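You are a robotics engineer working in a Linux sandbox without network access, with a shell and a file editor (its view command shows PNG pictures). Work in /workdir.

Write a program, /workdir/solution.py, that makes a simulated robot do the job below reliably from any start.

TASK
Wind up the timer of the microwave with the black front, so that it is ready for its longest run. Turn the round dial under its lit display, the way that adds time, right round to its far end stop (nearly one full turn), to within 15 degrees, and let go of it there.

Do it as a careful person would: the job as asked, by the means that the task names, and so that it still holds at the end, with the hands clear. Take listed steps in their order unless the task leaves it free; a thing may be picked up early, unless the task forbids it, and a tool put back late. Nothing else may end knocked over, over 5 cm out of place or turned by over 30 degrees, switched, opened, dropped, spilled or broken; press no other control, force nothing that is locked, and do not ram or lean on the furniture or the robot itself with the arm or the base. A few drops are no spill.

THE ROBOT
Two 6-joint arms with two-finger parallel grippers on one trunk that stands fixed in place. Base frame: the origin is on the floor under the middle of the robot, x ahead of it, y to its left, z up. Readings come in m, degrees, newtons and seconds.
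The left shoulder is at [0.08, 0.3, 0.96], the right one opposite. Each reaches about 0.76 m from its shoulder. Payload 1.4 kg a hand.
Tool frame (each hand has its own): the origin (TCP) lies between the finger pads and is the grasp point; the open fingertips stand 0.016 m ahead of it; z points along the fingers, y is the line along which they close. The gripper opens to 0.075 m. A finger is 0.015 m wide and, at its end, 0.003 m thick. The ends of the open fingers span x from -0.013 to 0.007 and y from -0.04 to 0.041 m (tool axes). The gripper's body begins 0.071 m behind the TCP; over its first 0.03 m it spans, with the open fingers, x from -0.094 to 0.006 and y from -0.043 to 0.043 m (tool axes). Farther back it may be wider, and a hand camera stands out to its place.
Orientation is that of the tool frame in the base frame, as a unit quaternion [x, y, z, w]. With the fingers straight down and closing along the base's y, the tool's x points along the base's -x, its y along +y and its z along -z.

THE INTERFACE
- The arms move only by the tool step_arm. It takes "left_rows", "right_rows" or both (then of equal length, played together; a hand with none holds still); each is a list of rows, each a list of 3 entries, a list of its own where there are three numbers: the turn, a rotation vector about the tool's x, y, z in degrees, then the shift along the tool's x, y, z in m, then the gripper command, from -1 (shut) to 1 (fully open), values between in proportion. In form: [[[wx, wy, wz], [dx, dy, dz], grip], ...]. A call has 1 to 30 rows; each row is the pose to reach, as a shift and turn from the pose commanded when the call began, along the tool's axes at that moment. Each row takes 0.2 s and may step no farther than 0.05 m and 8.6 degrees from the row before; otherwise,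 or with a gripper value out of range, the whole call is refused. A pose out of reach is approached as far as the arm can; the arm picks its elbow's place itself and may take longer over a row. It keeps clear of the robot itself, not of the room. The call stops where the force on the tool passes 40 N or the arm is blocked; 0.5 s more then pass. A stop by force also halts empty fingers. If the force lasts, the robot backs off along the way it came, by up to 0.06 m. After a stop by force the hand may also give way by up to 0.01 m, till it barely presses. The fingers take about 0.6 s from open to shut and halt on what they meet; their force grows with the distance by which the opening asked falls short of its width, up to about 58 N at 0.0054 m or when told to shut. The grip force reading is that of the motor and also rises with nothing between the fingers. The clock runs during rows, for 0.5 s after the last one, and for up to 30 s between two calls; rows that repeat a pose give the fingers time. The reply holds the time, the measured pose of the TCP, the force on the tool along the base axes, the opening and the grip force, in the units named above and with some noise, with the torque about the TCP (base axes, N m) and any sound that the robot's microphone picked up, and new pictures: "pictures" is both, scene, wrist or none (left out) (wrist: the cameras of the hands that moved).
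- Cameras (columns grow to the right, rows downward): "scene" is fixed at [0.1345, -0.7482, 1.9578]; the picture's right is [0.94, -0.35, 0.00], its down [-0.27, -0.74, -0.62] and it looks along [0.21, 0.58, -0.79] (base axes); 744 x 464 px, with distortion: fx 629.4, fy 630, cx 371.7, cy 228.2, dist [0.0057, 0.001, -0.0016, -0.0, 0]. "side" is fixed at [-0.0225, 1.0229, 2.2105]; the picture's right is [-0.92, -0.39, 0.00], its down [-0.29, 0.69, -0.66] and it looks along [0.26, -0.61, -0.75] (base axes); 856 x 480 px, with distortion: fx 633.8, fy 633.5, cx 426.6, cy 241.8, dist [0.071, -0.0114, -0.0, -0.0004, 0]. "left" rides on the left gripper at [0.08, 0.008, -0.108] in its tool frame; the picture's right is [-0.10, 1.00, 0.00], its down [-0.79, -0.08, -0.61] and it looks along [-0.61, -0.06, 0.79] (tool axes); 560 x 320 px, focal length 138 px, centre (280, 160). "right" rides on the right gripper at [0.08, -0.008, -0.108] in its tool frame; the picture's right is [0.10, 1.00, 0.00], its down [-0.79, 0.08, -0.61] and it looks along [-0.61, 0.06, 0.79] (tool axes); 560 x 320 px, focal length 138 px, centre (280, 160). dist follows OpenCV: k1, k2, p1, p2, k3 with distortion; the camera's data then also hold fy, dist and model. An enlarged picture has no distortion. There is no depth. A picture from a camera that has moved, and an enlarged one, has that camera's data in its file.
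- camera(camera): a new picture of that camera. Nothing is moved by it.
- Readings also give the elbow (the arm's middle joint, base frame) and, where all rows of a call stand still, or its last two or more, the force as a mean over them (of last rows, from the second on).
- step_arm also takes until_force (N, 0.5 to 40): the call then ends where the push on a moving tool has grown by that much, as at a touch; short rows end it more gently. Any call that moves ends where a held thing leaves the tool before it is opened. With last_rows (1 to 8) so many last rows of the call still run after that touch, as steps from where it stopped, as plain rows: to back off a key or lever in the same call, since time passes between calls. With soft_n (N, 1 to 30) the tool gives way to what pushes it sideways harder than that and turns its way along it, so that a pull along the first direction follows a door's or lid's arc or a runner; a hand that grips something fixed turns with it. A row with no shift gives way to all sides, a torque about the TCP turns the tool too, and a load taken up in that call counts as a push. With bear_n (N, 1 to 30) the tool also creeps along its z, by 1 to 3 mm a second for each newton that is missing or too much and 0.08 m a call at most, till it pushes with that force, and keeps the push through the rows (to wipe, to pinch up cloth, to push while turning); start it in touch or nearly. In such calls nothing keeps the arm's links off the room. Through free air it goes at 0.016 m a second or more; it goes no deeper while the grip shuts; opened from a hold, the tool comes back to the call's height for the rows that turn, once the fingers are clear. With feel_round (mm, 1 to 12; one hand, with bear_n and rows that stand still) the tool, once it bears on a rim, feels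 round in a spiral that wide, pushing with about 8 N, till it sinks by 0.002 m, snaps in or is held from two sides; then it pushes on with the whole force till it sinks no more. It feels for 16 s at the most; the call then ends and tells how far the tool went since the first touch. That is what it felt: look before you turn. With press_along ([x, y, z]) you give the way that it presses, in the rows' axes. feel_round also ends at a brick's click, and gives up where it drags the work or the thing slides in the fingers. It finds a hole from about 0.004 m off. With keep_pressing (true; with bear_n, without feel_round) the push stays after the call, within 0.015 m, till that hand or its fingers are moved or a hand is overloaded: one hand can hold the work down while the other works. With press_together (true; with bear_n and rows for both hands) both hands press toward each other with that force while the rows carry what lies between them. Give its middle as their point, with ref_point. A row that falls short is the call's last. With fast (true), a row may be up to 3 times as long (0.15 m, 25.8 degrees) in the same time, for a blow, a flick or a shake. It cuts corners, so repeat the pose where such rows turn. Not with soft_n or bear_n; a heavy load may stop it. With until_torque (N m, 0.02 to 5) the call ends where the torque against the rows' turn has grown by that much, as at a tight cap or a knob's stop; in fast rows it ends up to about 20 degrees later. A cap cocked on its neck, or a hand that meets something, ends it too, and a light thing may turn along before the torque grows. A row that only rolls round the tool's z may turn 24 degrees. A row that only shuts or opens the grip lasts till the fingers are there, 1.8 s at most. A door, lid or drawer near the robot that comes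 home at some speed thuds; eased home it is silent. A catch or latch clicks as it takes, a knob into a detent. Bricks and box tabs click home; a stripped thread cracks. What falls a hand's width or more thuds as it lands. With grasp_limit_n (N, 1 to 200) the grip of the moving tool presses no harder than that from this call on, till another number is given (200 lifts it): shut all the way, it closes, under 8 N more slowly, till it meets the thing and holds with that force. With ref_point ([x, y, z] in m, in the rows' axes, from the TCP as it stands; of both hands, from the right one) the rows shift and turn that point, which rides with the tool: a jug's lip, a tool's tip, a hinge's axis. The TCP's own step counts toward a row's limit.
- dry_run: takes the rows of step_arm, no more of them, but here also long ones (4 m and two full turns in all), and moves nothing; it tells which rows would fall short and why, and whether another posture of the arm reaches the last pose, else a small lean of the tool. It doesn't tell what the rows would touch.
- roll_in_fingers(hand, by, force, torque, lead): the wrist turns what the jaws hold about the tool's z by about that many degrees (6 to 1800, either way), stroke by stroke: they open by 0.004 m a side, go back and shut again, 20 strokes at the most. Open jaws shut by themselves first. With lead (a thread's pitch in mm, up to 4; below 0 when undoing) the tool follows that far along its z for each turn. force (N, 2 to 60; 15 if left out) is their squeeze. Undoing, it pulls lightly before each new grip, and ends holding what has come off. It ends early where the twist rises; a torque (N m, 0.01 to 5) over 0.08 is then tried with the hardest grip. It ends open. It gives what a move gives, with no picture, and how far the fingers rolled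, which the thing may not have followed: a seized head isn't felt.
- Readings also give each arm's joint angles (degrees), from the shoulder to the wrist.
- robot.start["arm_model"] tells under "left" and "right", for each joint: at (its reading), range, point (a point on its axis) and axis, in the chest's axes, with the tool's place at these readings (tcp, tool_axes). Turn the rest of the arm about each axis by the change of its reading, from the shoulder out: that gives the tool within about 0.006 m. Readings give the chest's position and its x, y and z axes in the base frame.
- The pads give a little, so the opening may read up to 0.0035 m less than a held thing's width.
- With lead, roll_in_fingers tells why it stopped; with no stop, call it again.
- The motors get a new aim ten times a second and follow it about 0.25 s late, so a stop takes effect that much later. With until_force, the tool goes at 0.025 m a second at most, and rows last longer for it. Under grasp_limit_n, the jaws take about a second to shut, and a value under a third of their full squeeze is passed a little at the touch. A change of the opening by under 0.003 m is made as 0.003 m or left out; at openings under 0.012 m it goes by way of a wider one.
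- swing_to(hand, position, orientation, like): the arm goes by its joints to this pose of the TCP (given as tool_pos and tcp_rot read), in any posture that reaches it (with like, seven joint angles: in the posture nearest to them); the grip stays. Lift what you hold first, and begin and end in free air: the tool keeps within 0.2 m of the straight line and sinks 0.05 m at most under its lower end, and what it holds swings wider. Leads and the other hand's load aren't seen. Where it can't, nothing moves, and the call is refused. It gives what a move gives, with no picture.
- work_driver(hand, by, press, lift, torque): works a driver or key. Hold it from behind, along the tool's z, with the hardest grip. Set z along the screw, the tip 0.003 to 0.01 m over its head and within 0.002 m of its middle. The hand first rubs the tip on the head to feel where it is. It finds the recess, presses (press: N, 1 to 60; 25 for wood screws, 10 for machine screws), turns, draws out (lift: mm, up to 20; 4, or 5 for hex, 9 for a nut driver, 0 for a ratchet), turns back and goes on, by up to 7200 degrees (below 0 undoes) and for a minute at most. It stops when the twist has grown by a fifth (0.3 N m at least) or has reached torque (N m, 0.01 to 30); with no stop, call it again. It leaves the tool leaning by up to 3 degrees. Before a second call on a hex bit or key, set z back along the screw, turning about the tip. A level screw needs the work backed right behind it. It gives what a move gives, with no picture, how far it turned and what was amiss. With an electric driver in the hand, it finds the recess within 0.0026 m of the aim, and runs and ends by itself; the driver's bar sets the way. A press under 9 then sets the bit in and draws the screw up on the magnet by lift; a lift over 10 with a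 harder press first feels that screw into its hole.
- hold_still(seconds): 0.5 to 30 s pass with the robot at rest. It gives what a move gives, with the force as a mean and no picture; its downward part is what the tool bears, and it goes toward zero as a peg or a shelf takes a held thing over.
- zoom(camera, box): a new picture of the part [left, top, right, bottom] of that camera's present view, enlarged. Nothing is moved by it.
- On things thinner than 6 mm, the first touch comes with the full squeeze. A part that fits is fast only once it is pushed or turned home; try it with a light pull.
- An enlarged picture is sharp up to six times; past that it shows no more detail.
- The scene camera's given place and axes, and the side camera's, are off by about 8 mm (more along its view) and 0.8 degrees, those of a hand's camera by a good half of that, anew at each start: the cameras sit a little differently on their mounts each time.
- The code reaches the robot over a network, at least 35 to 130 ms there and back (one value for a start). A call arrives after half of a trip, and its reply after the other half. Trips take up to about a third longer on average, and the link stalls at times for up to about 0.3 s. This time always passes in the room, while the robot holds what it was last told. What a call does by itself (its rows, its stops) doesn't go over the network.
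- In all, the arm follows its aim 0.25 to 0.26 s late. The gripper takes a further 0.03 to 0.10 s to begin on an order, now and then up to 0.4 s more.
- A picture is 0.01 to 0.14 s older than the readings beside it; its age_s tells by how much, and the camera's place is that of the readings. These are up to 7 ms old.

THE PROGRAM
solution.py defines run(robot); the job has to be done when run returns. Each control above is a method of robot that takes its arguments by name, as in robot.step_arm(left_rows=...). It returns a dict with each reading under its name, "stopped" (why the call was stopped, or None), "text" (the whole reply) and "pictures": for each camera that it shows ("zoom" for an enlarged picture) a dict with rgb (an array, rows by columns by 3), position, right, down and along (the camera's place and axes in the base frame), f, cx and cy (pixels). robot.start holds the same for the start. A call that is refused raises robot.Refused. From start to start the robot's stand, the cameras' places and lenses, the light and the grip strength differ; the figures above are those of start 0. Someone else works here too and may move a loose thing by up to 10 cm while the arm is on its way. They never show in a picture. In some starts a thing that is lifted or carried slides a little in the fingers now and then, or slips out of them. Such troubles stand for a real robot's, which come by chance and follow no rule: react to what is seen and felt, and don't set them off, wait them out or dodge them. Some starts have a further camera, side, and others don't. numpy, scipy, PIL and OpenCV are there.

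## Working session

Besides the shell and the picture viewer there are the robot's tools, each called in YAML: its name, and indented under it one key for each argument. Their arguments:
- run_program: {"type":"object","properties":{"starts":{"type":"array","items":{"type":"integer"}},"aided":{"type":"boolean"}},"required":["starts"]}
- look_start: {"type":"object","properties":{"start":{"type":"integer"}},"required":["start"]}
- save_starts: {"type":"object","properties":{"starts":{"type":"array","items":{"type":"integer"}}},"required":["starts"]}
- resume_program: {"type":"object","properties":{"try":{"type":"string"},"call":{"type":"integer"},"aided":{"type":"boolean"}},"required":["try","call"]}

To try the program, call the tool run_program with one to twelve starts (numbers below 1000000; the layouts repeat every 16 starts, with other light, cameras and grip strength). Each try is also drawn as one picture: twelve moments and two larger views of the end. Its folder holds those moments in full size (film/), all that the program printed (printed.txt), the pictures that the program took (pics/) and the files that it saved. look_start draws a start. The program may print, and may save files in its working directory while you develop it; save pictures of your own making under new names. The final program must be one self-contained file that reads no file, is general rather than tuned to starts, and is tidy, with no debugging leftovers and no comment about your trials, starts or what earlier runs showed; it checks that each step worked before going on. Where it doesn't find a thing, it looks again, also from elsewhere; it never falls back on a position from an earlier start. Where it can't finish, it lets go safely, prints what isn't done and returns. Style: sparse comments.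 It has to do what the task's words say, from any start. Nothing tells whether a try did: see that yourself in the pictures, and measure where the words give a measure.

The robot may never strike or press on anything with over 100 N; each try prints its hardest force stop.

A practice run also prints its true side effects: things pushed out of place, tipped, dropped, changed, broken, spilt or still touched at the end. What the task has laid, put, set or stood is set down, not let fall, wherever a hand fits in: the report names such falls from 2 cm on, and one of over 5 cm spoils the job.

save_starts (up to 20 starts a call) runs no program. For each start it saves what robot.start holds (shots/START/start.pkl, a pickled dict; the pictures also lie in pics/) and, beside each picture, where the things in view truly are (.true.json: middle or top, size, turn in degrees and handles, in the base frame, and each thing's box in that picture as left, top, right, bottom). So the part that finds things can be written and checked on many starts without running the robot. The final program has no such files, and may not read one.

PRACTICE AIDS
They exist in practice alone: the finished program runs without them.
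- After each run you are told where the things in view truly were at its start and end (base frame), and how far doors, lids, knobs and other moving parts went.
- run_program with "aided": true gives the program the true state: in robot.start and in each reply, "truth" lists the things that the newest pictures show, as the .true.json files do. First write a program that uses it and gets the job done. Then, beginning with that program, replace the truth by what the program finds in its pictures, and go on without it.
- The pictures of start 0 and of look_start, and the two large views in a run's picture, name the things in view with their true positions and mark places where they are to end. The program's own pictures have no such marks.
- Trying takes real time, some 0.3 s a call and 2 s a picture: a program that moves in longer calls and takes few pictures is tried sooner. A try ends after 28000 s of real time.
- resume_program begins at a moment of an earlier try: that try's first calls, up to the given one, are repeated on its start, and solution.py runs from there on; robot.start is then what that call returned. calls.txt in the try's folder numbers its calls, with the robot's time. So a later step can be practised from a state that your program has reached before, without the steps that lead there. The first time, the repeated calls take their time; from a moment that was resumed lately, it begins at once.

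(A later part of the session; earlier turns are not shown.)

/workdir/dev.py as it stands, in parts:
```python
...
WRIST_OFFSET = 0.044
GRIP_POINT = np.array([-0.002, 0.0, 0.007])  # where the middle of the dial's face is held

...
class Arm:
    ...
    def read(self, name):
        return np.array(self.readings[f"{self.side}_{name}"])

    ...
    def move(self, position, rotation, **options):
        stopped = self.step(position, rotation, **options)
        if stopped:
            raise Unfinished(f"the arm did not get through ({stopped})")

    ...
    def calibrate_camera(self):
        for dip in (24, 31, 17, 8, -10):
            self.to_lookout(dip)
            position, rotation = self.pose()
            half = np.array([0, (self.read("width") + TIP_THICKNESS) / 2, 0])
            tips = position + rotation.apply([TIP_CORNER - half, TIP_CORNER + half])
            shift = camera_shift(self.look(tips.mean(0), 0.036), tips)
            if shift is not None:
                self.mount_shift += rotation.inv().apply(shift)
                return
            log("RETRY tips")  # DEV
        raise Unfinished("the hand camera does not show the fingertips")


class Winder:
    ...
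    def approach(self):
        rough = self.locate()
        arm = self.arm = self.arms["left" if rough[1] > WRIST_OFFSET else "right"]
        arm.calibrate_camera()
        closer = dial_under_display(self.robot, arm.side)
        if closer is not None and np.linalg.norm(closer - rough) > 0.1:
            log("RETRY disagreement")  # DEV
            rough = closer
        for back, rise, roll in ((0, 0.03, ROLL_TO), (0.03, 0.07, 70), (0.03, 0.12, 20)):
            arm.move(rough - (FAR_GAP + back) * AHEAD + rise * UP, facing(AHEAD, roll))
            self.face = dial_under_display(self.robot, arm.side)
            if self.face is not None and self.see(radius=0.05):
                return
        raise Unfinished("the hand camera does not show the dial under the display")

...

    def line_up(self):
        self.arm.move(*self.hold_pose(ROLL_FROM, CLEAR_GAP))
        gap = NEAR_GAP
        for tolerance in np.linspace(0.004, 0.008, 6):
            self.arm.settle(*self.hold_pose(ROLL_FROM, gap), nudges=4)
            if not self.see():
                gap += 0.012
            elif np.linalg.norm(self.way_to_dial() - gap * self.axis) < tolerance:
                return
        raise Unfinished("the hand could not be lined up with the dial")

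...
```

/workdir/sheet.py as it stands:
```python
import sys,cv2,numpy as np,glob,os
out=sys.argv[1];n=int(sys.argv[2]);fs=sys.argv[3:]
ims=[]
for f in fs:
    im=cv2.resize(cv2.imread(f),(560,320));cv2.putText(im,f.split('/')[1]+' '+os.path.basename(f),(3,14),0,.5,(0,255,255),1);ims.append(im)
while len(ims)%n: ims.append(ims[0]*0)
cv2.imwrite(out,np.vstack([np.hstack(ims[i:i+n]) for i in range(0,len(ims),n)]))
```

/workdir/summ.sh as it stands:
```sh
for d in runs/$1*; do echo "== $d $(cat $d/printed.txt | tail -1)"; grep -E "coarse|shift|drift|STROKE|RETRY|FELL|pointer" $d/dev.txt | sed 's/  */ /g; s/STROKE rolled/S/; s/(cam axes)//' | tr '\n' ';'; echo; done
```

```bash
cd /workdir && python3 sheet.py s.png 3 runs/007_start21/pics/007_zoom.png runs/007_start26/pics/007_zoom.png runs/007_start26/pics/009_zoom.png runs/007_start29/pics/007_zoom.png runs/007_start31/pics/007_zoom.png runs/007_start20/pics/007_zoom.png runs/006_start0/pics/007_zoom.png runs/006_start0/pics/009_zoom.png runs/007_start22/pics/007_zoom.png; sed -n 1,95p runs/007_start31/dev.txt | cut -c1-170
```

```text
   display 97 2727 0.997
coarse scene [ 638.   31. 1060.]
     t 1.5 p [ 384.3 -301.6  948.1] lag [-1.8 -0.3 -5.8] j6 -0.3 F [-1.5 -1.2 -3.2] M [ 0.02 -0.09 -0.01] w 0.0751 0.0 
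     t 3.3 p [ 396.8 -301.1 1104.1] lag [0.7 0.2 0.2] j6 -0.2 F [1.9 0.2 4.4] M [0.01 0.1  0.06] w 0.0751 0.0 
     t 5.5 p [ 407.2 -144.7 1270. ] lag [ 0.7 -0.7  0.9] j6 0.3 F [-3.3 -1.1 -7.5] M [ 0.06 -0.08 -0.06] w 0.0751 0.1 
   shift(cam axes) [ 2.7 -1.  -4.7] 4 4
   display 48 560 1.004
coarse right [ 665.   33. 1040.]
     t 9.4 p [ 496.9   29.  1088.2] lag [-0.9 -2.2 -2.1] j6 96.7 F [-4.2 -6.8 -0.4] M [-0.08  0.07  0.09] w 0.0751 0.0 
   display 57 1448 1.001
coarse right [ 672.   43. 1039.]
   rim 1.0 [ 667.7   38.5 1039.9] 
   way in tool [  5.7 -47.3 164.3]
     t 11.2 p [ 577.4   40.6 1039.8] lag [-3.3  0.1 -0.3] j6 96.5 F [-6.1 -4.5  0.8] M [-0.06  0.06 -0.07] w 0.0751 0.2 
   rim 1.0 [ 670.4   40.6 1043.7] [-1.6 -1.5]
   way in tool [ 2.8  4.5 86. ]
     t 13.3 p [ 601.3   43.4 1049. ] lag [-2.1 -0.6  4.9] j6 51.8 F [-5.2 -4.   0.1] M [ 0.15 -0.1   0.06] w 0.0751 0.1 
   rim 0.98 [ 667.6   38.3 1047. ] [-0.2 -0.6]
   way in tool [-0.3 -2.8 59.4]
     t 15.3 p [ 610.3   37.9 1049. ] lag [-0.3 -1.5  3. ] j6 6.2 F [-7.7 -7.2 -0.7] M [ 0.16 -0.12  0.04] w 0.0751 0.0 
     t 16.5 p [ 624.1   40.5 1048.1] lag [-3.7  0.1  4.9] j6 6.2 F [-8.8 -6.6 -0.6] M [ 0.12 -0.07 -0.02] w 0.0751 0.2 
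     t 17.5 p [ 630.1   38.7 1047.1] lag [-3.2 -0.4  6. ] j6 6.2 F [-6.8 -3.9 -0.3] M [ 0.08 -0.03 -0.06] w 0.0751 0.0 
   rim 0.98 [ 669.    37.4 1052.2] 
   way in tool [-3.4  0.1 31.9]
     t 18.5 p [ 632.1   39.3 1050.2] lag [-2.8  0.6  5.9] j6 6.2 F [-7.5 -6.6 -1.1] M [ 0.08 -0.06 -0.07] w 0.0751 0.1 
   rim 0.96 [ 669.2   37.3 1052.3] 
   way in tool [-0.5 -1.  30.1]
     t 23.2 p [ 633.2   40.4 1054.2] lag [-1.7  1.7  9.9] j6 97.2 F [1.5 0.7 3.5] M [-0.06  0.06 -0.03] w 0.0751 0.0 
   rim 0.98 [ 667.9   40.3 1045.2] 
   way in tool [ 1.2 -8.7 27.8]
drift [-2.3  3.6 -8.8]
     t 24.2 p [ 613.8   43.5 1031.6] lag [  2.8   0.3 -14.9] j6 97.6 F [ 7.8  5.1 -2. ] M [-0.12  0.12  0.05] w 0.0751 0.1 
   rim 1.0 [ 667.5   43.9 1046.1] 
   way in tool [ 4.9 16.5 46. ]
   pointer 357 69.4 -1.1
     t 27.6 p [ 609.    42.7 1048.4] lag [-1.5 -2.3  3.3] j6 6.3 F [-6.5 -6.2 -0.2] M [ 0.06  0.05 -0.03] w 0.0751 0.1 
     t 29.0 p [ 625.7   46.1 1046.7] lag [-3.  -0.5  4.6] j6 6.1 F [-5.8 -4.9 -1.1] M [ 0.09 -0.07 -0.09] w 0.0751 0.1 
     t 29.8 p [ 630.    45.3 1045.5] lag [-2.8 -0.1  5.1] j6 6.1 F [-4.7 -3.9 -1. ] M [ 0.07 -0.04 -0.03] w 0.0751 0.1 
   rim 0.97 [ 668.9   37.7 1052.7] 
   way in tool [-6.1 -6.2 32. ]
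     t 31.1 p [ 632.8   41.5 1044.4] lag [-1.6  2.  -1. ] j6 6.1 F [-0.1 -0.5  0.2] M [ 0.05 -0.02 -0.02] w 0.0751 0.0 
     t 32.1 p [ 633.1   40.2 1042.2] lag [-0.5  3.3 -9.1] j6 6.1 F [ 3.3  3.3 -1. ] M [ 0.09 -0.05 -0.05] w 0.0751 0.1 
     t 33.1 p [ 632.2   38.6 1044.9] lag [ -0.4   3.2 -14.2] j6 6.1 F [ 1.   1.5 -2. ] M [ 0.09 -0.06 -0.05] w 0.0751 0.1 
     t 33.9 p [ 631.    37.7 1049.7] lag [ -1.3   2.4 -14.9] j6 6.1 F [-0.6  0.1 -2.9] M [ 0.1  -0.07 -0.02] w 0.0751 0.0 
   rim 0.96 [ 668.9   36.8 1052.8] 
   way in tool [-2.3  0.1 30.8]
     t 35.7 p [ 654.6   34.9 1070.4] lag [-3.9  0.2  4.7] j6 6.1 F [-6.8 -3.9 -0.3] M [ 0.08 -0.04 -0.06] w 0.0751 0.0 
     t 37.0 p [ 661.3   36.4 1052.4] lag [-3.4 -0.2  3.3] j6 6.0 F [-4.1 -1.7  0.7] M [-0.03  0.07 -0.06] w 0.0751 0.1 
     t 39.8 p [ 661.6   37.5 1052.5] lag [-3.1  0.9  3.4] j6 5.8 F [-1.   0.  -0.3] M [ 0.06 -0.08 -0.01] w 0.0406 21.9 
     t 50.2 p [ 661.5   41.8 1047.3] lag [-0.8  1.5  7. ] j6 97.2 F [5.7 3.1 1.4] M [-0.02  0.28  0.  ] w 0.0403 20.0  heard: click, click, click
   in grip:
   rim 0.32 [ 663.8   43.3 1050.9] 
RETRY see
     t 51.5 p [ 661.8   41.9 1047.9] lag [-0.5  1.6  7.6] j6 97.5 F [-0.4  0.4  2. ] M [-0.09  0.13  0.08] w 0.0751 0.0 
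     t 53.1 p [ 613.8   41.9 1031.9] lag [ 1.4  0.9 -9.3] j6 97.6 F [ 7.8  5.5 -2.5] M [-0.03  0.06  0.08] w 0.0751 0.0 
     t 53.9 p [ 612.2   40.4 1045. ] lag [ 0.3  0.7 -9.1] j6 97.6 F [ 1.7 -1.1 -1.9] M [ 0.06 -0.07  0.07] w 0.0751 0.0 
   rim 0.96 [ 667.5   42.9 1045.3] 
   way in tool [ 5.4  1.2 48.2]
   pointer 86 105.0 0.0
STROKE rolled 91 False gained 89 wound 89
     t 57.1 p [ 609.5   42.1 1047.8] lag [-1.  -1.9  3.4] j6 6.4 F [-6.7 -7.  -2.2] M [ 0.07 -0.03  0.05] w 0.0751 0.1 
     t 58.5 p [ 625.    45.8 1046.7] lag [-3.3  0.5  5.6] j6 6.3 F [-9.2 -7.8 -0.7] M [ 0.12 -0.09 -0.04] w 0.0751 0.1 
     t 59.4 p [ 630.5   42.8 1044. ] lag [-2.5 -0.7  5.2] j6 6.3 F [-3.7 -2.8 -0.8] M [ 0.02  0.   -0.05] w 0.0751 0.0 
   rim 0.98 [ 668.9   37.6 1052.6] 
   way in tool [-7.5 -3.6 31.4]
     t 60.5 p [ 632.1   40.7 1042.9] lag [-2.1  1.  -2.1] j6 6.3 F [-4.6 -2.2 -4. ] M [ 0.12 -0.07 -0.06] w 0.0751 0.0 
     t 61.6 p [ 632.9   39.5 1042.3] lag [-1.1  1.8 -9.9] j6 6.3 F [-0.6  0.  -2. ] M [ 0.08 -0.04 -0.07] w 0.0751 0.0 
     t 62.6 p [ 632.6   38.8 1044.6] lag [ -0.5   2.1 -15.2] j6 6.3 F [-0.2  1.  -3.4] M [ 0.09 -0.06 -0.03] w 0.0751 0.0 
     t 63.4 p [ 632.4   38.5 1051.9] lag [ -0.1   2.2 -13.7] j6 6.3 F [-0.1 -0.1 -2.4] M [ 0.08 -0.09 -0.02] w 0.0751 0.0 
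   rim 0.97 [ 668.6   36.6 1052.9] 
   way in tool [-0.2 -1.1 29.2]
     t 65.2 p [ 654.9   34.9 1068.9] lag [-2.4 -0.   4.1] j6 6.2 F [-7.6 -5.1 -1. ] M [ 0.03 -0.03 -0.04] w 0.0751 0.0 
     t 66.4 p [ 659.3   36.8 1051.8] lag [-3.6  0.2  2.2] j6 6.2 F [-3.5 -1.9  0.7] M [-0.05  0.06 -0.05] w 0.0751 0.1 
     t 69.0 p [ 660.3   37.4 1054.8] lag [-2.6  0.8  5.2] j6 5.9 F [-6.3 -4.7  0.2] M [-0.03  0.03 -0.06] w 0.0403 21.8 
     t 79.1 p [ 660.1   40.7 1046.3] lag [-0.5  0.5  5.5] j6 97.4 F [0.9 0.  1.6] M [-0.03 -0.2  -0.05] w 0.04 21.6  heard: click, click, click
   in grip:
   rim 0.52 [ 658.2   51.1 1046.2] 
RETRY see
     t 80.3 p [ 660.3   40.3 1046.3] lag [-0.3  0.1  5.5] j6 97.3 F [0.8 0.9 0.9] M [-0.07  0.1  -0.02] w 0.0751 0.1 
     t 81.9 p [ 613.2   42.  1032.7] lag [ 1.3  1.  -9. ] j6 97.7 F [ 6.   3.6 -1.1] M [-0.05  0.03  0.05] w 0.0751 0.0 
     t 82.7 p [ 611.7   40.2 1045.5] lag [ 0.   0.7 -8.7] j6 97.7 F [ 1.2  0.9 -1.8] M [ 0.02 -0.04  0.03] w 0.0751 0.1 
   rim 0.99 [ 667.7   42.5 1045.3] 
   way in tool [ 5.1  0.8 48.9]
   pointer 176 136.6 0.1
STROKE rolled 92 False gained 90 wound 179
     t 86.0 p [ 609.2   41.7 1047.6] lag [-1.5 -1.8  3.3] j6 5.9 F [-8.1 -7.9 -0.8] M [ 0.06 -0.01  0.08] w 0.0751 0.1 
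     t 87.4 p [ 625.7   44.5 1046.2] lag [-3.2 -0.3  5. ] j6 5.9 F [-6.5 -4.8 -0.2] M [ 0.05 -0.02 -0.06] w 0.0751 0.1 
     t 88.2 p [ 630.8   43.7 1044.3] lag [-2.3 -0.   5. ] j6 5.9 F [-4.4 -3.2  1. ] M [ 0.06 -0.04 -0.04] w 0.0751 0.1 
   rim 0.98 [ 668.8   37.5 1052.8] 
   way in tool [-7.3 -4.7 31.1]
     t 89.4 p [ 633.3   40.6 1043.7] lag [-0.7  1.5 -1.7] j6 5.9 F [-1.   0.2 -3.4] M [ 0.1  -0.08 -0.09] w 0.0751 0.1 
     t 90.4 p [ 632.7   39.7 1040.3] lag [ -0.    2.6 -11.6] j6 5.9 F [-3.3 -1.9 -3.2] M [ 0.12 -0.07 -0.04] w 0.0751 0.1 
     t 91.4 p [ 630.8   38.4 1047.5] lag [ -1.2   2.5 -13.9] j6 5.9 F [ 1.3  0.2 -1.5] M [ 0.1  -0.04 -0.03] w 0.0751 0.1 
     t 92.3 p [ 631.5   38.6 1052.1] lag [ -1.4   2.9 -12.7] j6 5.9 F [ 0.1 -1.1 -2.3] M [ 0.09 -0.09 -0.07] w 0.0751 0.1 
   rim 0.96 [ 668.7   36.6 1053. ] 
```

View /workdir/s.png

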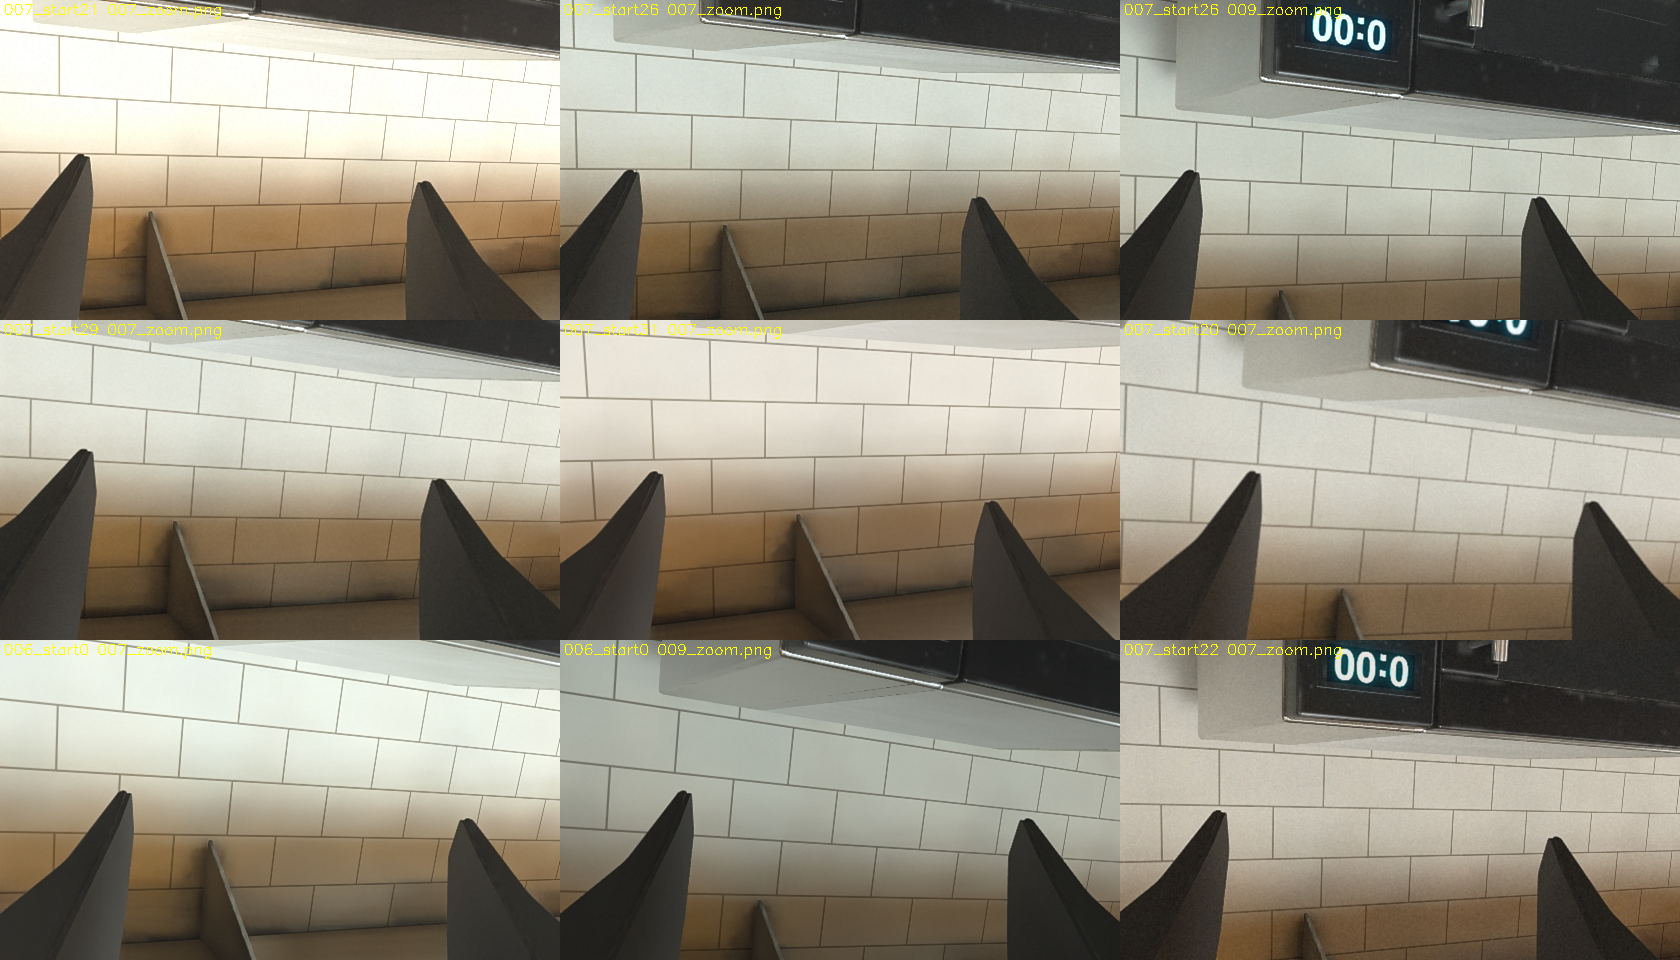

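```bash
cd /workdir && grep -n -A1 "until_torque" runs/007_start31/calls.txt | cut -c1-150 | head -20; ls runs/007_start31/pics/*zoom.png | tr '\n' ' '
```

```text
runs/007_start31/pics/002_zoom.png runs/007_start31/pics/007_zoom.png runs/007_start31/pics/009_zoom.png runs/007_start31/pics/012_zoom.png runs/007_start31/pics/013_zoom.png runs/007_start31/pics/016_zoom.png runs/007_start31/pics/018_zoom.png runs/007_start31/pics/023_zoom.png runs/007_start31/pics/025_zoom.png runs/007_start31/pics/028_zoom.png runs/007_start31/pics/030_zoom.png runs/007_start31/pics/035_zoom.png runs/007_start31/pics/040_zoom.png runs/007_start31/pics/048_zoom.png runs/007_start31/pics/052_zoom.png runs/007_start31/pics/057_zoom.png runs/007_start31/pics/063_zoom.png runs/007_start31/pics/070_zoom.png runs/007_start31/pics/074_zoom.png runs/007_start31/pics/079_zoom.png runs/007_start31/pics/085_zoom.png runs/007_start31/pics/092_zoom.png runs/007_start31/pics/096_zoom.png runs/007_start31/pics/101_zoom.png runs/007_start31/pics/107_zoom.png runs/007_start31/pics/113_zoom.png runs/007_start31/pics/117_zoom.png 
```

```bash
cd /workdir && P=runs/007_start31/pics; python3 sheet.py s.png 3 $P/040_zoom.png $P/048_zoom.png $P/070_zoom.png $P/092_zoom.png $P/113_zoom.png $P/117_zoom.png
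```

```text
(no output)
```

View /workdir/s.png

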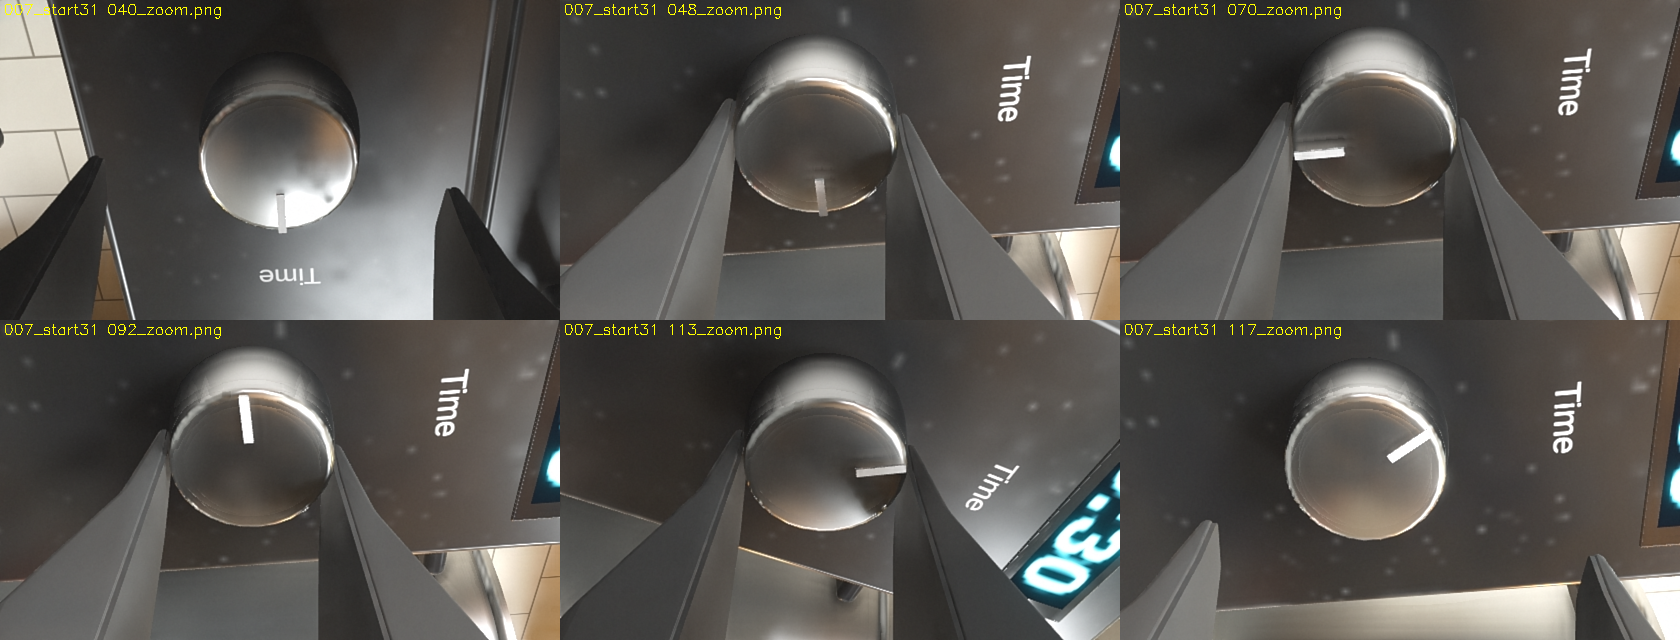

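```bash
cd /workdir && python3 - <<'E'
s=open('dev.py').read()
s=s.replace("GRIP_POINT = np.array([-0.002, 0.0, 0.007])","GRIP_POINT = np.array([-0.003, 0.0, 0.007])")
s=s.replace("for dip in (24, 31, 17, 8, -10):","for dip in (30, 37, 23, 12, -10):")
s=s.replace("""    def line_up(self):
        self.arm.move(""","""    def line_up(self):
        self.face = self.face - self.drift  # it was last seen from a stroke's end
        self.arm.move(""")
open('dev.py','w').write(s)
t=s.replace('rough[1] > WRIST_OFFSET','rough[1] > 0.015')
open('solution.py','w').write(t)
E
diff dev.py solution.py
```

```text
421c421
<         arm = self.arm = self.arms["left" if rough[1] > WRIST_OFFSET else "right"]
---
>         arm = self.arm = self.arms["left" if rough[1] > 0.015 else "right"]
```

run_program:
  starts: [31,35,39,43,46]

```text
start 31: the program ran to its end; ended at 142 s after 108 calls; force stops 0; side effects: none; picture: runs/008_start31/film.png
truly, at the start (base frame, m): microwave time dial middle [0.663, 0.042, 1.057], turned to 0.0 degrees (shut 0.0, open 330.0); ladle middle [0.54, -0.35, 0.943], turned -90.0 degrees; soup cup middle [0.55, -0.13, 0.938], turned -107.0 degrees; top wrap drawer middle [0.624, -0.325, 0.736], slid to 0.0 (shut 0.0, open 0.4); soup kettle heat dial middle [0.678, -0.33, 0.952], turned to 210.0 degrees (shut 210.0, open 0.0); soup cup middle [0.55, -0.55, 0.938], turned 99.0 degrees; microwave door middle [0.688, 0.286, 1.051], turned to 0.0 degrees (shut 0.0, open 100.0); microwave stop button middle [0.672, 0.064, 0.949], slid to -0.0 (shut 0.0, open 0.002); catering can middle [0.628, 0.32, 0.592], turned -94.0 degrees; microwave start button middle [0.672, 0.02, 0.949], slid to -0.0 (shut 0.0, open 0.002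); right can cupboard door middle [0.479, 0.126, 0.499], turned to 0.0 degrees (shut 0.0, open 100.0); bun steamer power switch middle [0.669, 0.63, 0.975], turned to -18.0 degrees (shut -18.0, open 18.0)
truly, at the end (base frame, m): microwave time dial middle [0.663, 0.042, 1.057], turned to 329.4 degrees (shut 0.0, open 330.0); microwave stop button middle [0.672, 0.064, 0.949], slid to -0.0 (shut 0.0, open 0.002); microwave start button middle [0.672, 0.02, 0.949], slid to -0.0 (shut 0.0, open 0.002); ladle middle [0.54, -0.35, 0.943], turned -90.0 degrees; soup cup middle [0.55, -0.13, 0.938], turned -107.0 degrees; top wrap drawer middle [0.624, -0.325, 0.736], slid to 0.0 (shut 0.0, open 0.4); soup kettle heat dial middle [0.678, -0.33, 0.952], turned to 210.0 degrees (shut 210.0, open 0.0); soup cup middle [0.55, -0.55, 0.938], turned 99.0 degrees; microwave door middle [0.688, 0.286, 1.051], turned to 0.0 degrees (shut 0.0, open 100.0); microwave turntable middle [0.868, 0.278, 0.948], turned to 0.0 degrees (shut 0.0, open 90.0)
truly, parts that move: microwave time dial turns from 0 (shut) to 330 (open) degrees: 0 at the start, 0 to 329.4 on the way, 329.4 at the end; top wrap drawer slides from 0 (shut) to 400 (open) mm: 0 at the start, 0 to 0 on the way, 0 at the end; soup kettle heat dial turns from 210 (shut) to 0 (open) degrees: 210 at the start, 210 to 210 on the way, 210 at the end; microwave door turns from 0 (shut) to 100 (open) degrees: 0 at the start, 0 to 0 on the way, 0 at the end; microwave stop button slides from 0 (shut) to 2 (open) mm: -0 at the start, -0 to -0 on the way, -0 at the end; microwave start button slides from 0 (shut) to 2 (open) mm: -0 at the start, -0 to -0 on the way, -0 at the end; right can cupboard door turns from 0 (shut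) to 100 (open) degrees: 0 at the start, 0 to 0 on the way, 0 at the end; bun steamer power switch turns from -18 (shut) to 18 (open) degrees: -18 at the start, -18 to -18 on the way, -18 at the end
The timer is wound to its end stop, 329 degrees round.

start 35: the program ran to its end; ended at 134 s after 119 calls; force stops 0; side effects: none; picture: runs/008_start35/film.png
truly, at the start (base frame, m): microwave time dial middle [0.663, 0.042, 1.057], turned to 0.0 degrees (shut 0.0, open 330.0); ladle middle [0.54, -0.35, 0.943], turned -90.0 degrees; soup cup middle [0.55, -0.13, 0.938], turned -107.0 degrees; top wrap drawer middle [0.624, -0.325, 0.736], slid to 0.0 (shut 0.0, open 0.4); soup kettle heat dial middle [0.678, -0.33, 0.952], turned to 210.0 degrees (shut 210.0, open 0.0); soup cup middle [0.55, -0.55, 0.938], turned 99.0 degrees; microwave door middle [0.688, 0.286, 1.051], turned to 0.0 degrees (shut 0.0, open 100.0); microwave stop button middle [0.672, 0.064, 0.949], slid to -0.0 (shut 0.0, open 0.002); catering can middle [0.628, 0.32, 0.592], turned -94.0 degrees; microwave start button middle [0.672, 0.02, 0.949], slid to -0.0 (shut 0.0, open 0.002); right can cupboard door middle [0.479, 0.126, 0.499], turned to 0.0 degrees (shut 0.0, open 100.0); bun steamer power switch middle [0.669, 0.63, 0.975], turned to -18.0 degrees (shut -18.0, open 18.0)
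truly, at the end (base frame, m): microwave time dial middle [0.663, 0.042, 1.057], turned to 330.0 degrees (shut 0.0, open 330.0); microwave start button middle [0.672, 0.02, 0.949], slid to -0.0 (shut 0.0, open 0.002); microwave stop button middle [0.672, 0.064, 0.949], slid to -0.0 (shut 0.0, open 0.002); ladle middle [0.54, -0.35, 0.943], turned -90.0 degrees; soup cup middle [0.55, -0.13, 0.938], turned -107.0 degrees; top wrap drawer middle [0.624, -0.325, 0.736], slid to 0.0 (shut 0.0, open 0.4); soup kettle heat dial middle [0.678, -0.33, 0.952], turned to 210.0 degrees (shut 210.0, open 0.0); soup cup middle [0.55, -0.55, 0.938], turned 99.0 degrees; microwave door middle [0.688, 0.286, 1.051], turned to 0.0 degrees (shut 0.0, open 100.0); microwave turntable middle [0.868, 0.278, 0.948], turned to 0.0 degrees (shut 0.0, open 90.0)
truly, parts that move: microwave time dial turns from 0 (shut) to 330 (open) degrees: 0 at the start, 0 to 330 on the way, 330 at the end; top wrap drawer slides from 0 (shut) to 400 (open) mm: 0 at the start, 0 to 0 on the way, 0 at the end; soup kettle heat dial turns from 210 (shut) to 0 (open) degrees: 210 at the start, 210 to 210 on the way, 210 at the end; microwave door turns from 0 (shut) to 100 (open) degrees: 0 at the start, 0 to 0 on the way, 0 at the end; microwave stop button slides from 0 (shut) to 2 (open) mm: -0 at the start, -0 to -0 on the way, -0 at the end; microwave start button slides from 0 (shut) to 2 (open) mm: -0 at the start, -0 to -0 on the way, -0 at the end; right can cupboard door turns from 0 (shut) to 100 (open) degrees: 0 at the start, 0 to 0 on the way, 0 at the end; bun steamer power switch turns from -18 (shut) to 18 (open) degrees: -18 at the start, -18 to -18 on the way, -18 at the end
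The timer is wound to its end stop, 329 degrees round.

start 39: the program ran to its end; ended at 127 s after 114 calls; force stops 0; side effects: none; picture: runs/008_start39/film.png
truly, at the start (base frame, m): microwave time dial middle [0.663, 0.042, 1.057], turned to 0.0 degrees (shut 0.0, open 330.0); ladle middle [0.54, -0.35, 0.943], turned -90.0 degrees; soup cup middle [0.55, -0.13, 0.938], turned -107.0 degrees; top wrap drawer middle [0.624, -0.325, 0.736], slid to 0.0 (shut 0.0, open 0.4); soup kettle heat dial middle [0.678, -0.33, 0.952], turned to 210.0 degrees (shut 210.0, open 0.0); soup cup middle [0.55, -0.55, 0.938], turned 99.0 degrees; microwave door middle [0.688, 0.286, 1.051], turned to 0.0 degrees (shut 0.0, open 100.0); microwave stop button middle [0.672, 0.064, 0.949], slid to -0.0 (shut 0.0, open 0.002); catering can middle [0.628, 0.32, 0.592], turned -94.0 degrees; microwave start button middle [0.672, 0.02, 0.949], slid to -0.0 (shut 0.0, open 0.002); right can cupboard door middle [0.479, 0.126, 0.499], turned to 0.0 degrees (shut 0.0, open 100.0); bun steamer power switch middle [0.669, 0.63, 0.975], turned to -18.0 degrees (shut -18.0, open 18.0)
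truly, at the end (base frame, m): microwave time dial middle [0.663, 0.042, 1.057], turned to 330.0 degrees (shut 0.0, open 330.0); microwave start button middle [0.672, 0.02, 0.949], slid to -0.0 (shut 0.0, open 0.002); microwave stop button middle [0.672, 0.064, 0.949], slid to -0.0 (shut 0.0, open 0.002); ladle middle [0.54, -0.35, 0.943], turned -90.0 degrees; soup cup middle [0.55, -0.13, 0.938], turned -107.0 degrees; top wrap drawer middle [0.624, -0.325, 0.736], slid to 0.0 (shut 0.0, open 0.4); soup kettle heat dial middle [0.678, -0.33, 0.952], turned to 210.0 degrees (shut 210.0, open 0.0); soup cup middle [0.55, -0.55, 0.938], turned 99.0 degrees; microwave door middle [0.688, 0.286, 1.051], turned to 0.0 degrees (shut 0.0, open 100.0); microwave turntable middle [0.868, 0.278, 0.948], turned to 0.0 degrees (shut 0.0, open 90.0)
truly, parts that move: microwave time dial turns from 0 (shut) to 330 (open) degrees: 0 at the start, 0 to 330 on the way, 330 at the end; top wrap drawer slides from 0 (shut) to 400 (open) mm: 0 at the start, 0 to 0 on the way, 0 at the end; soup kettle heat dial turns from 210 (shut) to 0 (open) degrees: 210 at the start, 210 to 210 on the way, 210 at the end; microwave door turns from 0 (shut) to 100 (open) degrees: 0 at the start, 0 to 0 on the way, 0 at the end; microwave stop button slides from 0 (shut) to 2 (open) mm: -0 at the start, -0 to -0 on the way, -0 at the end; microwave start button slides from 0 (shut) to 2 (open) mm: -0 at the start, -0 to -0 on the way, -0 at the end; right can cupboard door turns from 0 (shut) to 100 (open) degrees: 0 at the start, 0 to 0 on the way, 0 at the end; bun steamer power switch turns from -18 (shut) to 18 (open) degrees: -18 at the start, -18 to -18 on the way, -18 at the end
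The timer is wound to its end stop, 330 degrees round.

start 43: the program ran to its end; ended at 135 s after 106 calls; force stops 0; side effects: none; picture: runs/008_start43/film.png
truly, at the start (base frame, m): microwave time dial middle [0.663, 0.042, 1.057], turned to 0.0 degrees (shut 0.0, open 330.0); ladle middle [0.54, -0.35, 0.943], turned -90.0 degrees; soup cup middle [0.55, -0.13, 0.938], turned -107.0 degrees; top wrap drawer middle [0.624, -0.325, 0.736], slid to 0.0 (shut 0.0, open 0.4); soup kettle heat dial middle [0.678, -0.33, 0.952], turned to 210.0 degrees (shut 210.0, open 0.0); soup cup middle [0.55, -0.55, 0.938], turned 99.0 degrees; microwave door middle [0.688, 0.286, 1.051], turned to 0.0 degrees (shut 0.0, open 100.0); microwave stop button middle [0.672, 0.064, 0.949], slid to -0.0 (shut 0.0, open 0.002); catering can middle [0.628, 0.32, 0.592], turned -94.0 degrees; microwave start button middle [0.672, 0.02, 0.949], slid to -0.0 (shut 0.0, open 0.002); right can cupboard door middle [0.479, 0.126, 0.499], turned to 0.0 degrees (shut 0.0, open 100.0); bun steamer power switch middle [0.669, 0.63, 0.975], turned to -18.0 degrees (shut -18.0, open 18.0)
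truly, at the end (base frame, m): microwave time dial middle [0.663, 0.042, 1.057], turned to 330.0 degrees (shut 0.0, open 330.0); microwave start button middle [0.672, 0.02, 0.949], slid to -0.0 (shut 0.0, open 0.002); microwave stop button middle [0.672, 0.064, 0.949], slid to -0.0 (shut 0.0, open 0.002); ladle middle [0.54, -0.35, 0.943], turned -90.0 degrees; soup cup middle [0.55, -0.13, 0.938], turned -107.0 degrees; top wrap drawer middle [0.624, -0.325, 0.736], slid to 0.0 (shut 0.0, open 0.4); soup kettle heat dial middle [0.678, -0.33, 0.952], turned to 210.0 degrees (shut 210.0, open 0.0); soup cup middle [0.55, -0.55, 0.938], turned 99.0 degrees; microwave door middle [0.688, 0.286, 1.051], turned to 0.0 degrees (shut 0.0, open 100.0); microwave turntable middle [0.868, 0.278, 0.948], turned to 0.0 degrees (shut 0.0, open 90.0)
truly, parts that move: microwave time dial turns from 0 (shut) to 330 (open) degrees: 0 at the start, 0 to 330 on the way, 330 at the end; top wrap drawer slides from 0 (shut) to 400 (open) mm: 0 at the start, 0 to 0 on the way, 0 at the end; soup kettle heat dial turns from 210 (shut) to 0 (open) degrees: 210 at the start, 210 to 210 on the way, 210 at the end; microwave door turns from 0 (shut) to 100 (open) degrees: 0 at the start, 0 to 0 on the way, 0 at the end; microwave stop button slides from 0 (shut) to 2 (open) mm: -0 at the start, -0 to -0 on the way, -0 at the end; microwave start button slides from 0 (shut) to 2 (open) mm: -0 at the start, -0 to -0 on the way, -0 at the end; right can cupboard door turns from 0 (shut) to 100 (open) degrees: 0 at the start, 0 to 0 on the way, 0 at the end; bun steamer power switch turns from -18 (shut) to 18 (open) degrees: -18 at the start, -18 to -18 on the way, -18 at the end
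The timer is wound to its end stop, 329 degrees round.

start 46: the program ran to its end; ended at 127 s after 98 calls; force stops 0; side effects: none; picture: runs/008_start46/film.png
truly, at the start (base frame, m): microwave time dial middle [0.663, 0.042, 1.057], turned to 0.0 degrees (shut 0.0, open 330.0); ladle middle [0.54, -0.35, 0.943], turned -90.0 degrees; soup cup middle [0.55, -0.13, 0.938], turned -107.0 degrees; top wrap drawer middle [0.624, -0.325, 0.736], slid to 0.0 (shut 0.0, open 0.4); soup kettle heat dial middle [0.678, -0.33, 0.952], turned to 210.0 degrees (shut 210.0, open 0.0); soup cup middle [0.55, -0.55, 0.938], turned 99.0 degrees; microwave door middle [0.688, 0.286, 1.051], turned to 0.0 degrees (shut 0.0, open 100.0); microwave stop button middle [0.672, 0.064, 0.949], slid to -0.0 (shut 0.0, open 0.002); catering can middle [0.628, 0.32, 0.592], turned -94.0 degrees; microwave start button middle [0.672, 0.02, 0.949], slid to -0.0 (shut 0.0, open 0.002); right can cupboard door middle [0.479, 0.126, 0.499], turned to 0.0 degrees (shut 0.0, open 100.0); bun steamer power switch middle [0.669, 0.63, 0.975], turned to -18.0 degrees (shut -18.0, open 18.0)
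truly, at the end (base frame, m): microwave time dial middle [0.663, 0.042, 1.057], turned to 329.7 degrees (shut 0.0, open 330.0); microwave start button middle [0.672, 0.02, 0.949], slid to -0.0 (shut 0.0, open 0.002); ladle middle [0.54, -0.35, 0.943], turned -90.0 degrees; microwave stop button middle [0.672, 0.064, 0.949], slid to -0.0 (shut 0.0, open 0.002); soup cup middle [0.55, -0.13, 0.938], turned -107.0 degrees; top wrap drawer middle [0.624, -0.325, 0.736], slid to 0.0 (shut 0.0, open 0.4); soup kettle heat dial middle [0.678, -0.33, 0.952], turned to 210.0 degrees (shut 210.0, open 0.0); soup cup middle [0.55, -0.55, 0.938], turned 99.0 degrees; microwave door middle [0.688, 0.286, 1.051], turned to 0.0 degrees (shut 0.0, open 100.0); microwave turntable middle [0.868, 0.278, 0.948], turned to 0.0 degrees (shut 0.0, open 90.0)
truly, parts that move: microwave time dial turns from 0 (shut) to 330 (open) degrees: 0 at the start, 0 to 329.7 on the way, 329.7 at the end; top wrap drawer slides from 0 (shut) to 400 (open) mm: 0 at the start, 0 to 0 on the way, 0 at the end; soup kettle heat dial turns from 210 (shut) to 0 (open) degrees: 210 at the start, 210 to 210 on the way, 210 at the end; microwave door turns from 0 (shut) to 100 (open) degrees: 0 at the start, 0 to 0 on the way, 0 at the end; microwave stop button slides from 0 (shut) to 2 (open) mm: -0 at the start, -0 to -0 on the way, -0 at the end; microwave start button slides from 0 (shut) to 2 (open) mm: -0 at the start, -0 to -0 on the way, -0 at the end; right can cupboard door turns from 0 (shut) to 100 (open) degrees: 0 at the start, 0 to 0 on the way, 0 at the end; bun steamer power switch turns from -18 (shut) to 18 (open) degrees: -18 at the start, -18 to -18 on the way, -18 at the end
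The timer is wound to its end stop, 329 degrees round.
```

```bash
cd /workdir && cat >> summ.sh <<'E'
for d in runs/$1*; do echo $d side=$(ls $d/pics | grep -c 000_side.png) $(grep -A3 "in grip" $d/dev.txt | grep "way in" | sed 's/way in tool//' | tr -s ' ' | tr '\n' ' '); done
E
bash summ.sh 008
```

```text
== runs/008_start31 The timer is wound to its end stop, 329 degrees round.
coarse scene [ 638. 31. 1060.]; shift [-1.4 -2.9 4.9] 12 13;coarse left [ 658. 39. 1080.];coarse left [ 643. 43. 1073.];drift [-7.3 -1.9 -4.2]; pointer 0 84.3 -0.9; pointer 88 89.6 -1.0;S 92 False gained 88 wound 88; pointer 179 131.2 -0.6;S 92 False gained 91 wound 179; pointer 270 126.7 -0.2;S 91 False gained 91 wound 270; pointer 329 120.5 0.6;S 65 True gained 59 wound 329;
== runs/008_start35 The timer is wound to its end stop, 329 degrees round.
coarse scene [ 665. 38. 1062.]; shift [0.4 3.3 1.1] 11 11;coarse left [ 661. 35. 1078.];coarse left [ 644. 50. 1072.];drift [-10. -0.9 -8. ]; pointer 0 70.1 -1.3; pointer 89 91.3 -0.8;S 91 False gained 89 wound 89; pointer 178 132.0 -0.2;S 91 False gained 89 wound 178; pointer 269 123.9 -0.5;S 91 False gained 91 wound 269; pointer 329 122.9 0.1;S 65 True gained 60 wound 329;
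== runs/008_start39 The timer is wound to its end stop, 330 degrees round.
coarse scene [ 660. 27. 1029.]; shift [-3.9 -6.1 5.1] 8 9;coarse left [ 659. 61. 1051.];coarse left [ 653. 47. 1053.];drift [-7.5 0.8 -8. ]; pointer 358 92.5 -0.7;RETRY see; pointer 88 104.2 -0.4;S 91 False gained 90 wound 90; pointer 177 130.8 0.3;S 92 False gained 89 wound 179; pointer 268 137.2 -0.1;S 92 False gained 91 wound 270;RETRY see; pointer 328 122.3 0.8;S 64 True gained 60 wound 330;
== runs/008_start43 The timer is wound to its end stop, 329 degrees round.
coarse scene [ 650. 43. 1052.]; shift [ 0.6 -1.6 5.9] 5 5;coarse left [ 653. 46. 1065.];coarse left [ 647. 50. 1059.];drift [-6.7 -1. -6.9]; pointer 357 86.4 -1.2;RETRY see; pointer 86 105.5 -0.8;S 92 False gained 89 wound 89; pointer 175 130.1 -0.5;S 91 False gained 89 wound 178;RETRY see; pointer 267 127.2 -0.7;S 91 False gained 92 wound 270; pointer 326 135.2 0.9;S 64 True gained 59 wound 329;
== runs/008_start46 The timer is wound to its end stop, 329 degrees round.
coarse scene [ 659. 41. 1057.]; shift [ 2.5 -2.6 0.6] 13 13;coarse left [ 655. 26. 1094.];coarse left [ 636. 46. 1075.];drift [ -7.9 0. -10.9]; pointer 357 96.2 -0.1; pointer 86 99.1 -0.8;S 91 False gained 89 wound 89; pointer 176 134.7 -0.5;S 91 False gained 90 wound 179;RETRY see; pointer 267 133.4 -0.1;S 92 False gained 91 wound 270; pointer 326 138.0 1.3;S 63 True gained 59 wound 329;
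runs/008_start31 side=1 [ 3.6 0.6 -0.6] [ 4.9 0.5 -1. ] [ 4.2 0.5 -0.9] [ 1.1 0.3 -1. ]
runs/008_start35 side=1 [ 3.3 -0.6 -1.7] [ 1.6 -0.4 0.1] [ 2.8 -0.7 -0.2] [ 3.1 -0.7 -0.7]
runs/008_start39 side=1 [6.1 0.6 0. ] [4.7 0.4 0.4]
runs/008_start43 side=1 [ 3. -0.3 0.1] [-1.2 0.2 -0.5]
runs/008_start46 side=1 [ 1.7 0.3 -1.7] [ 2.9 0.1 -1.6] [ 3.3 0.1 -1. ]
```

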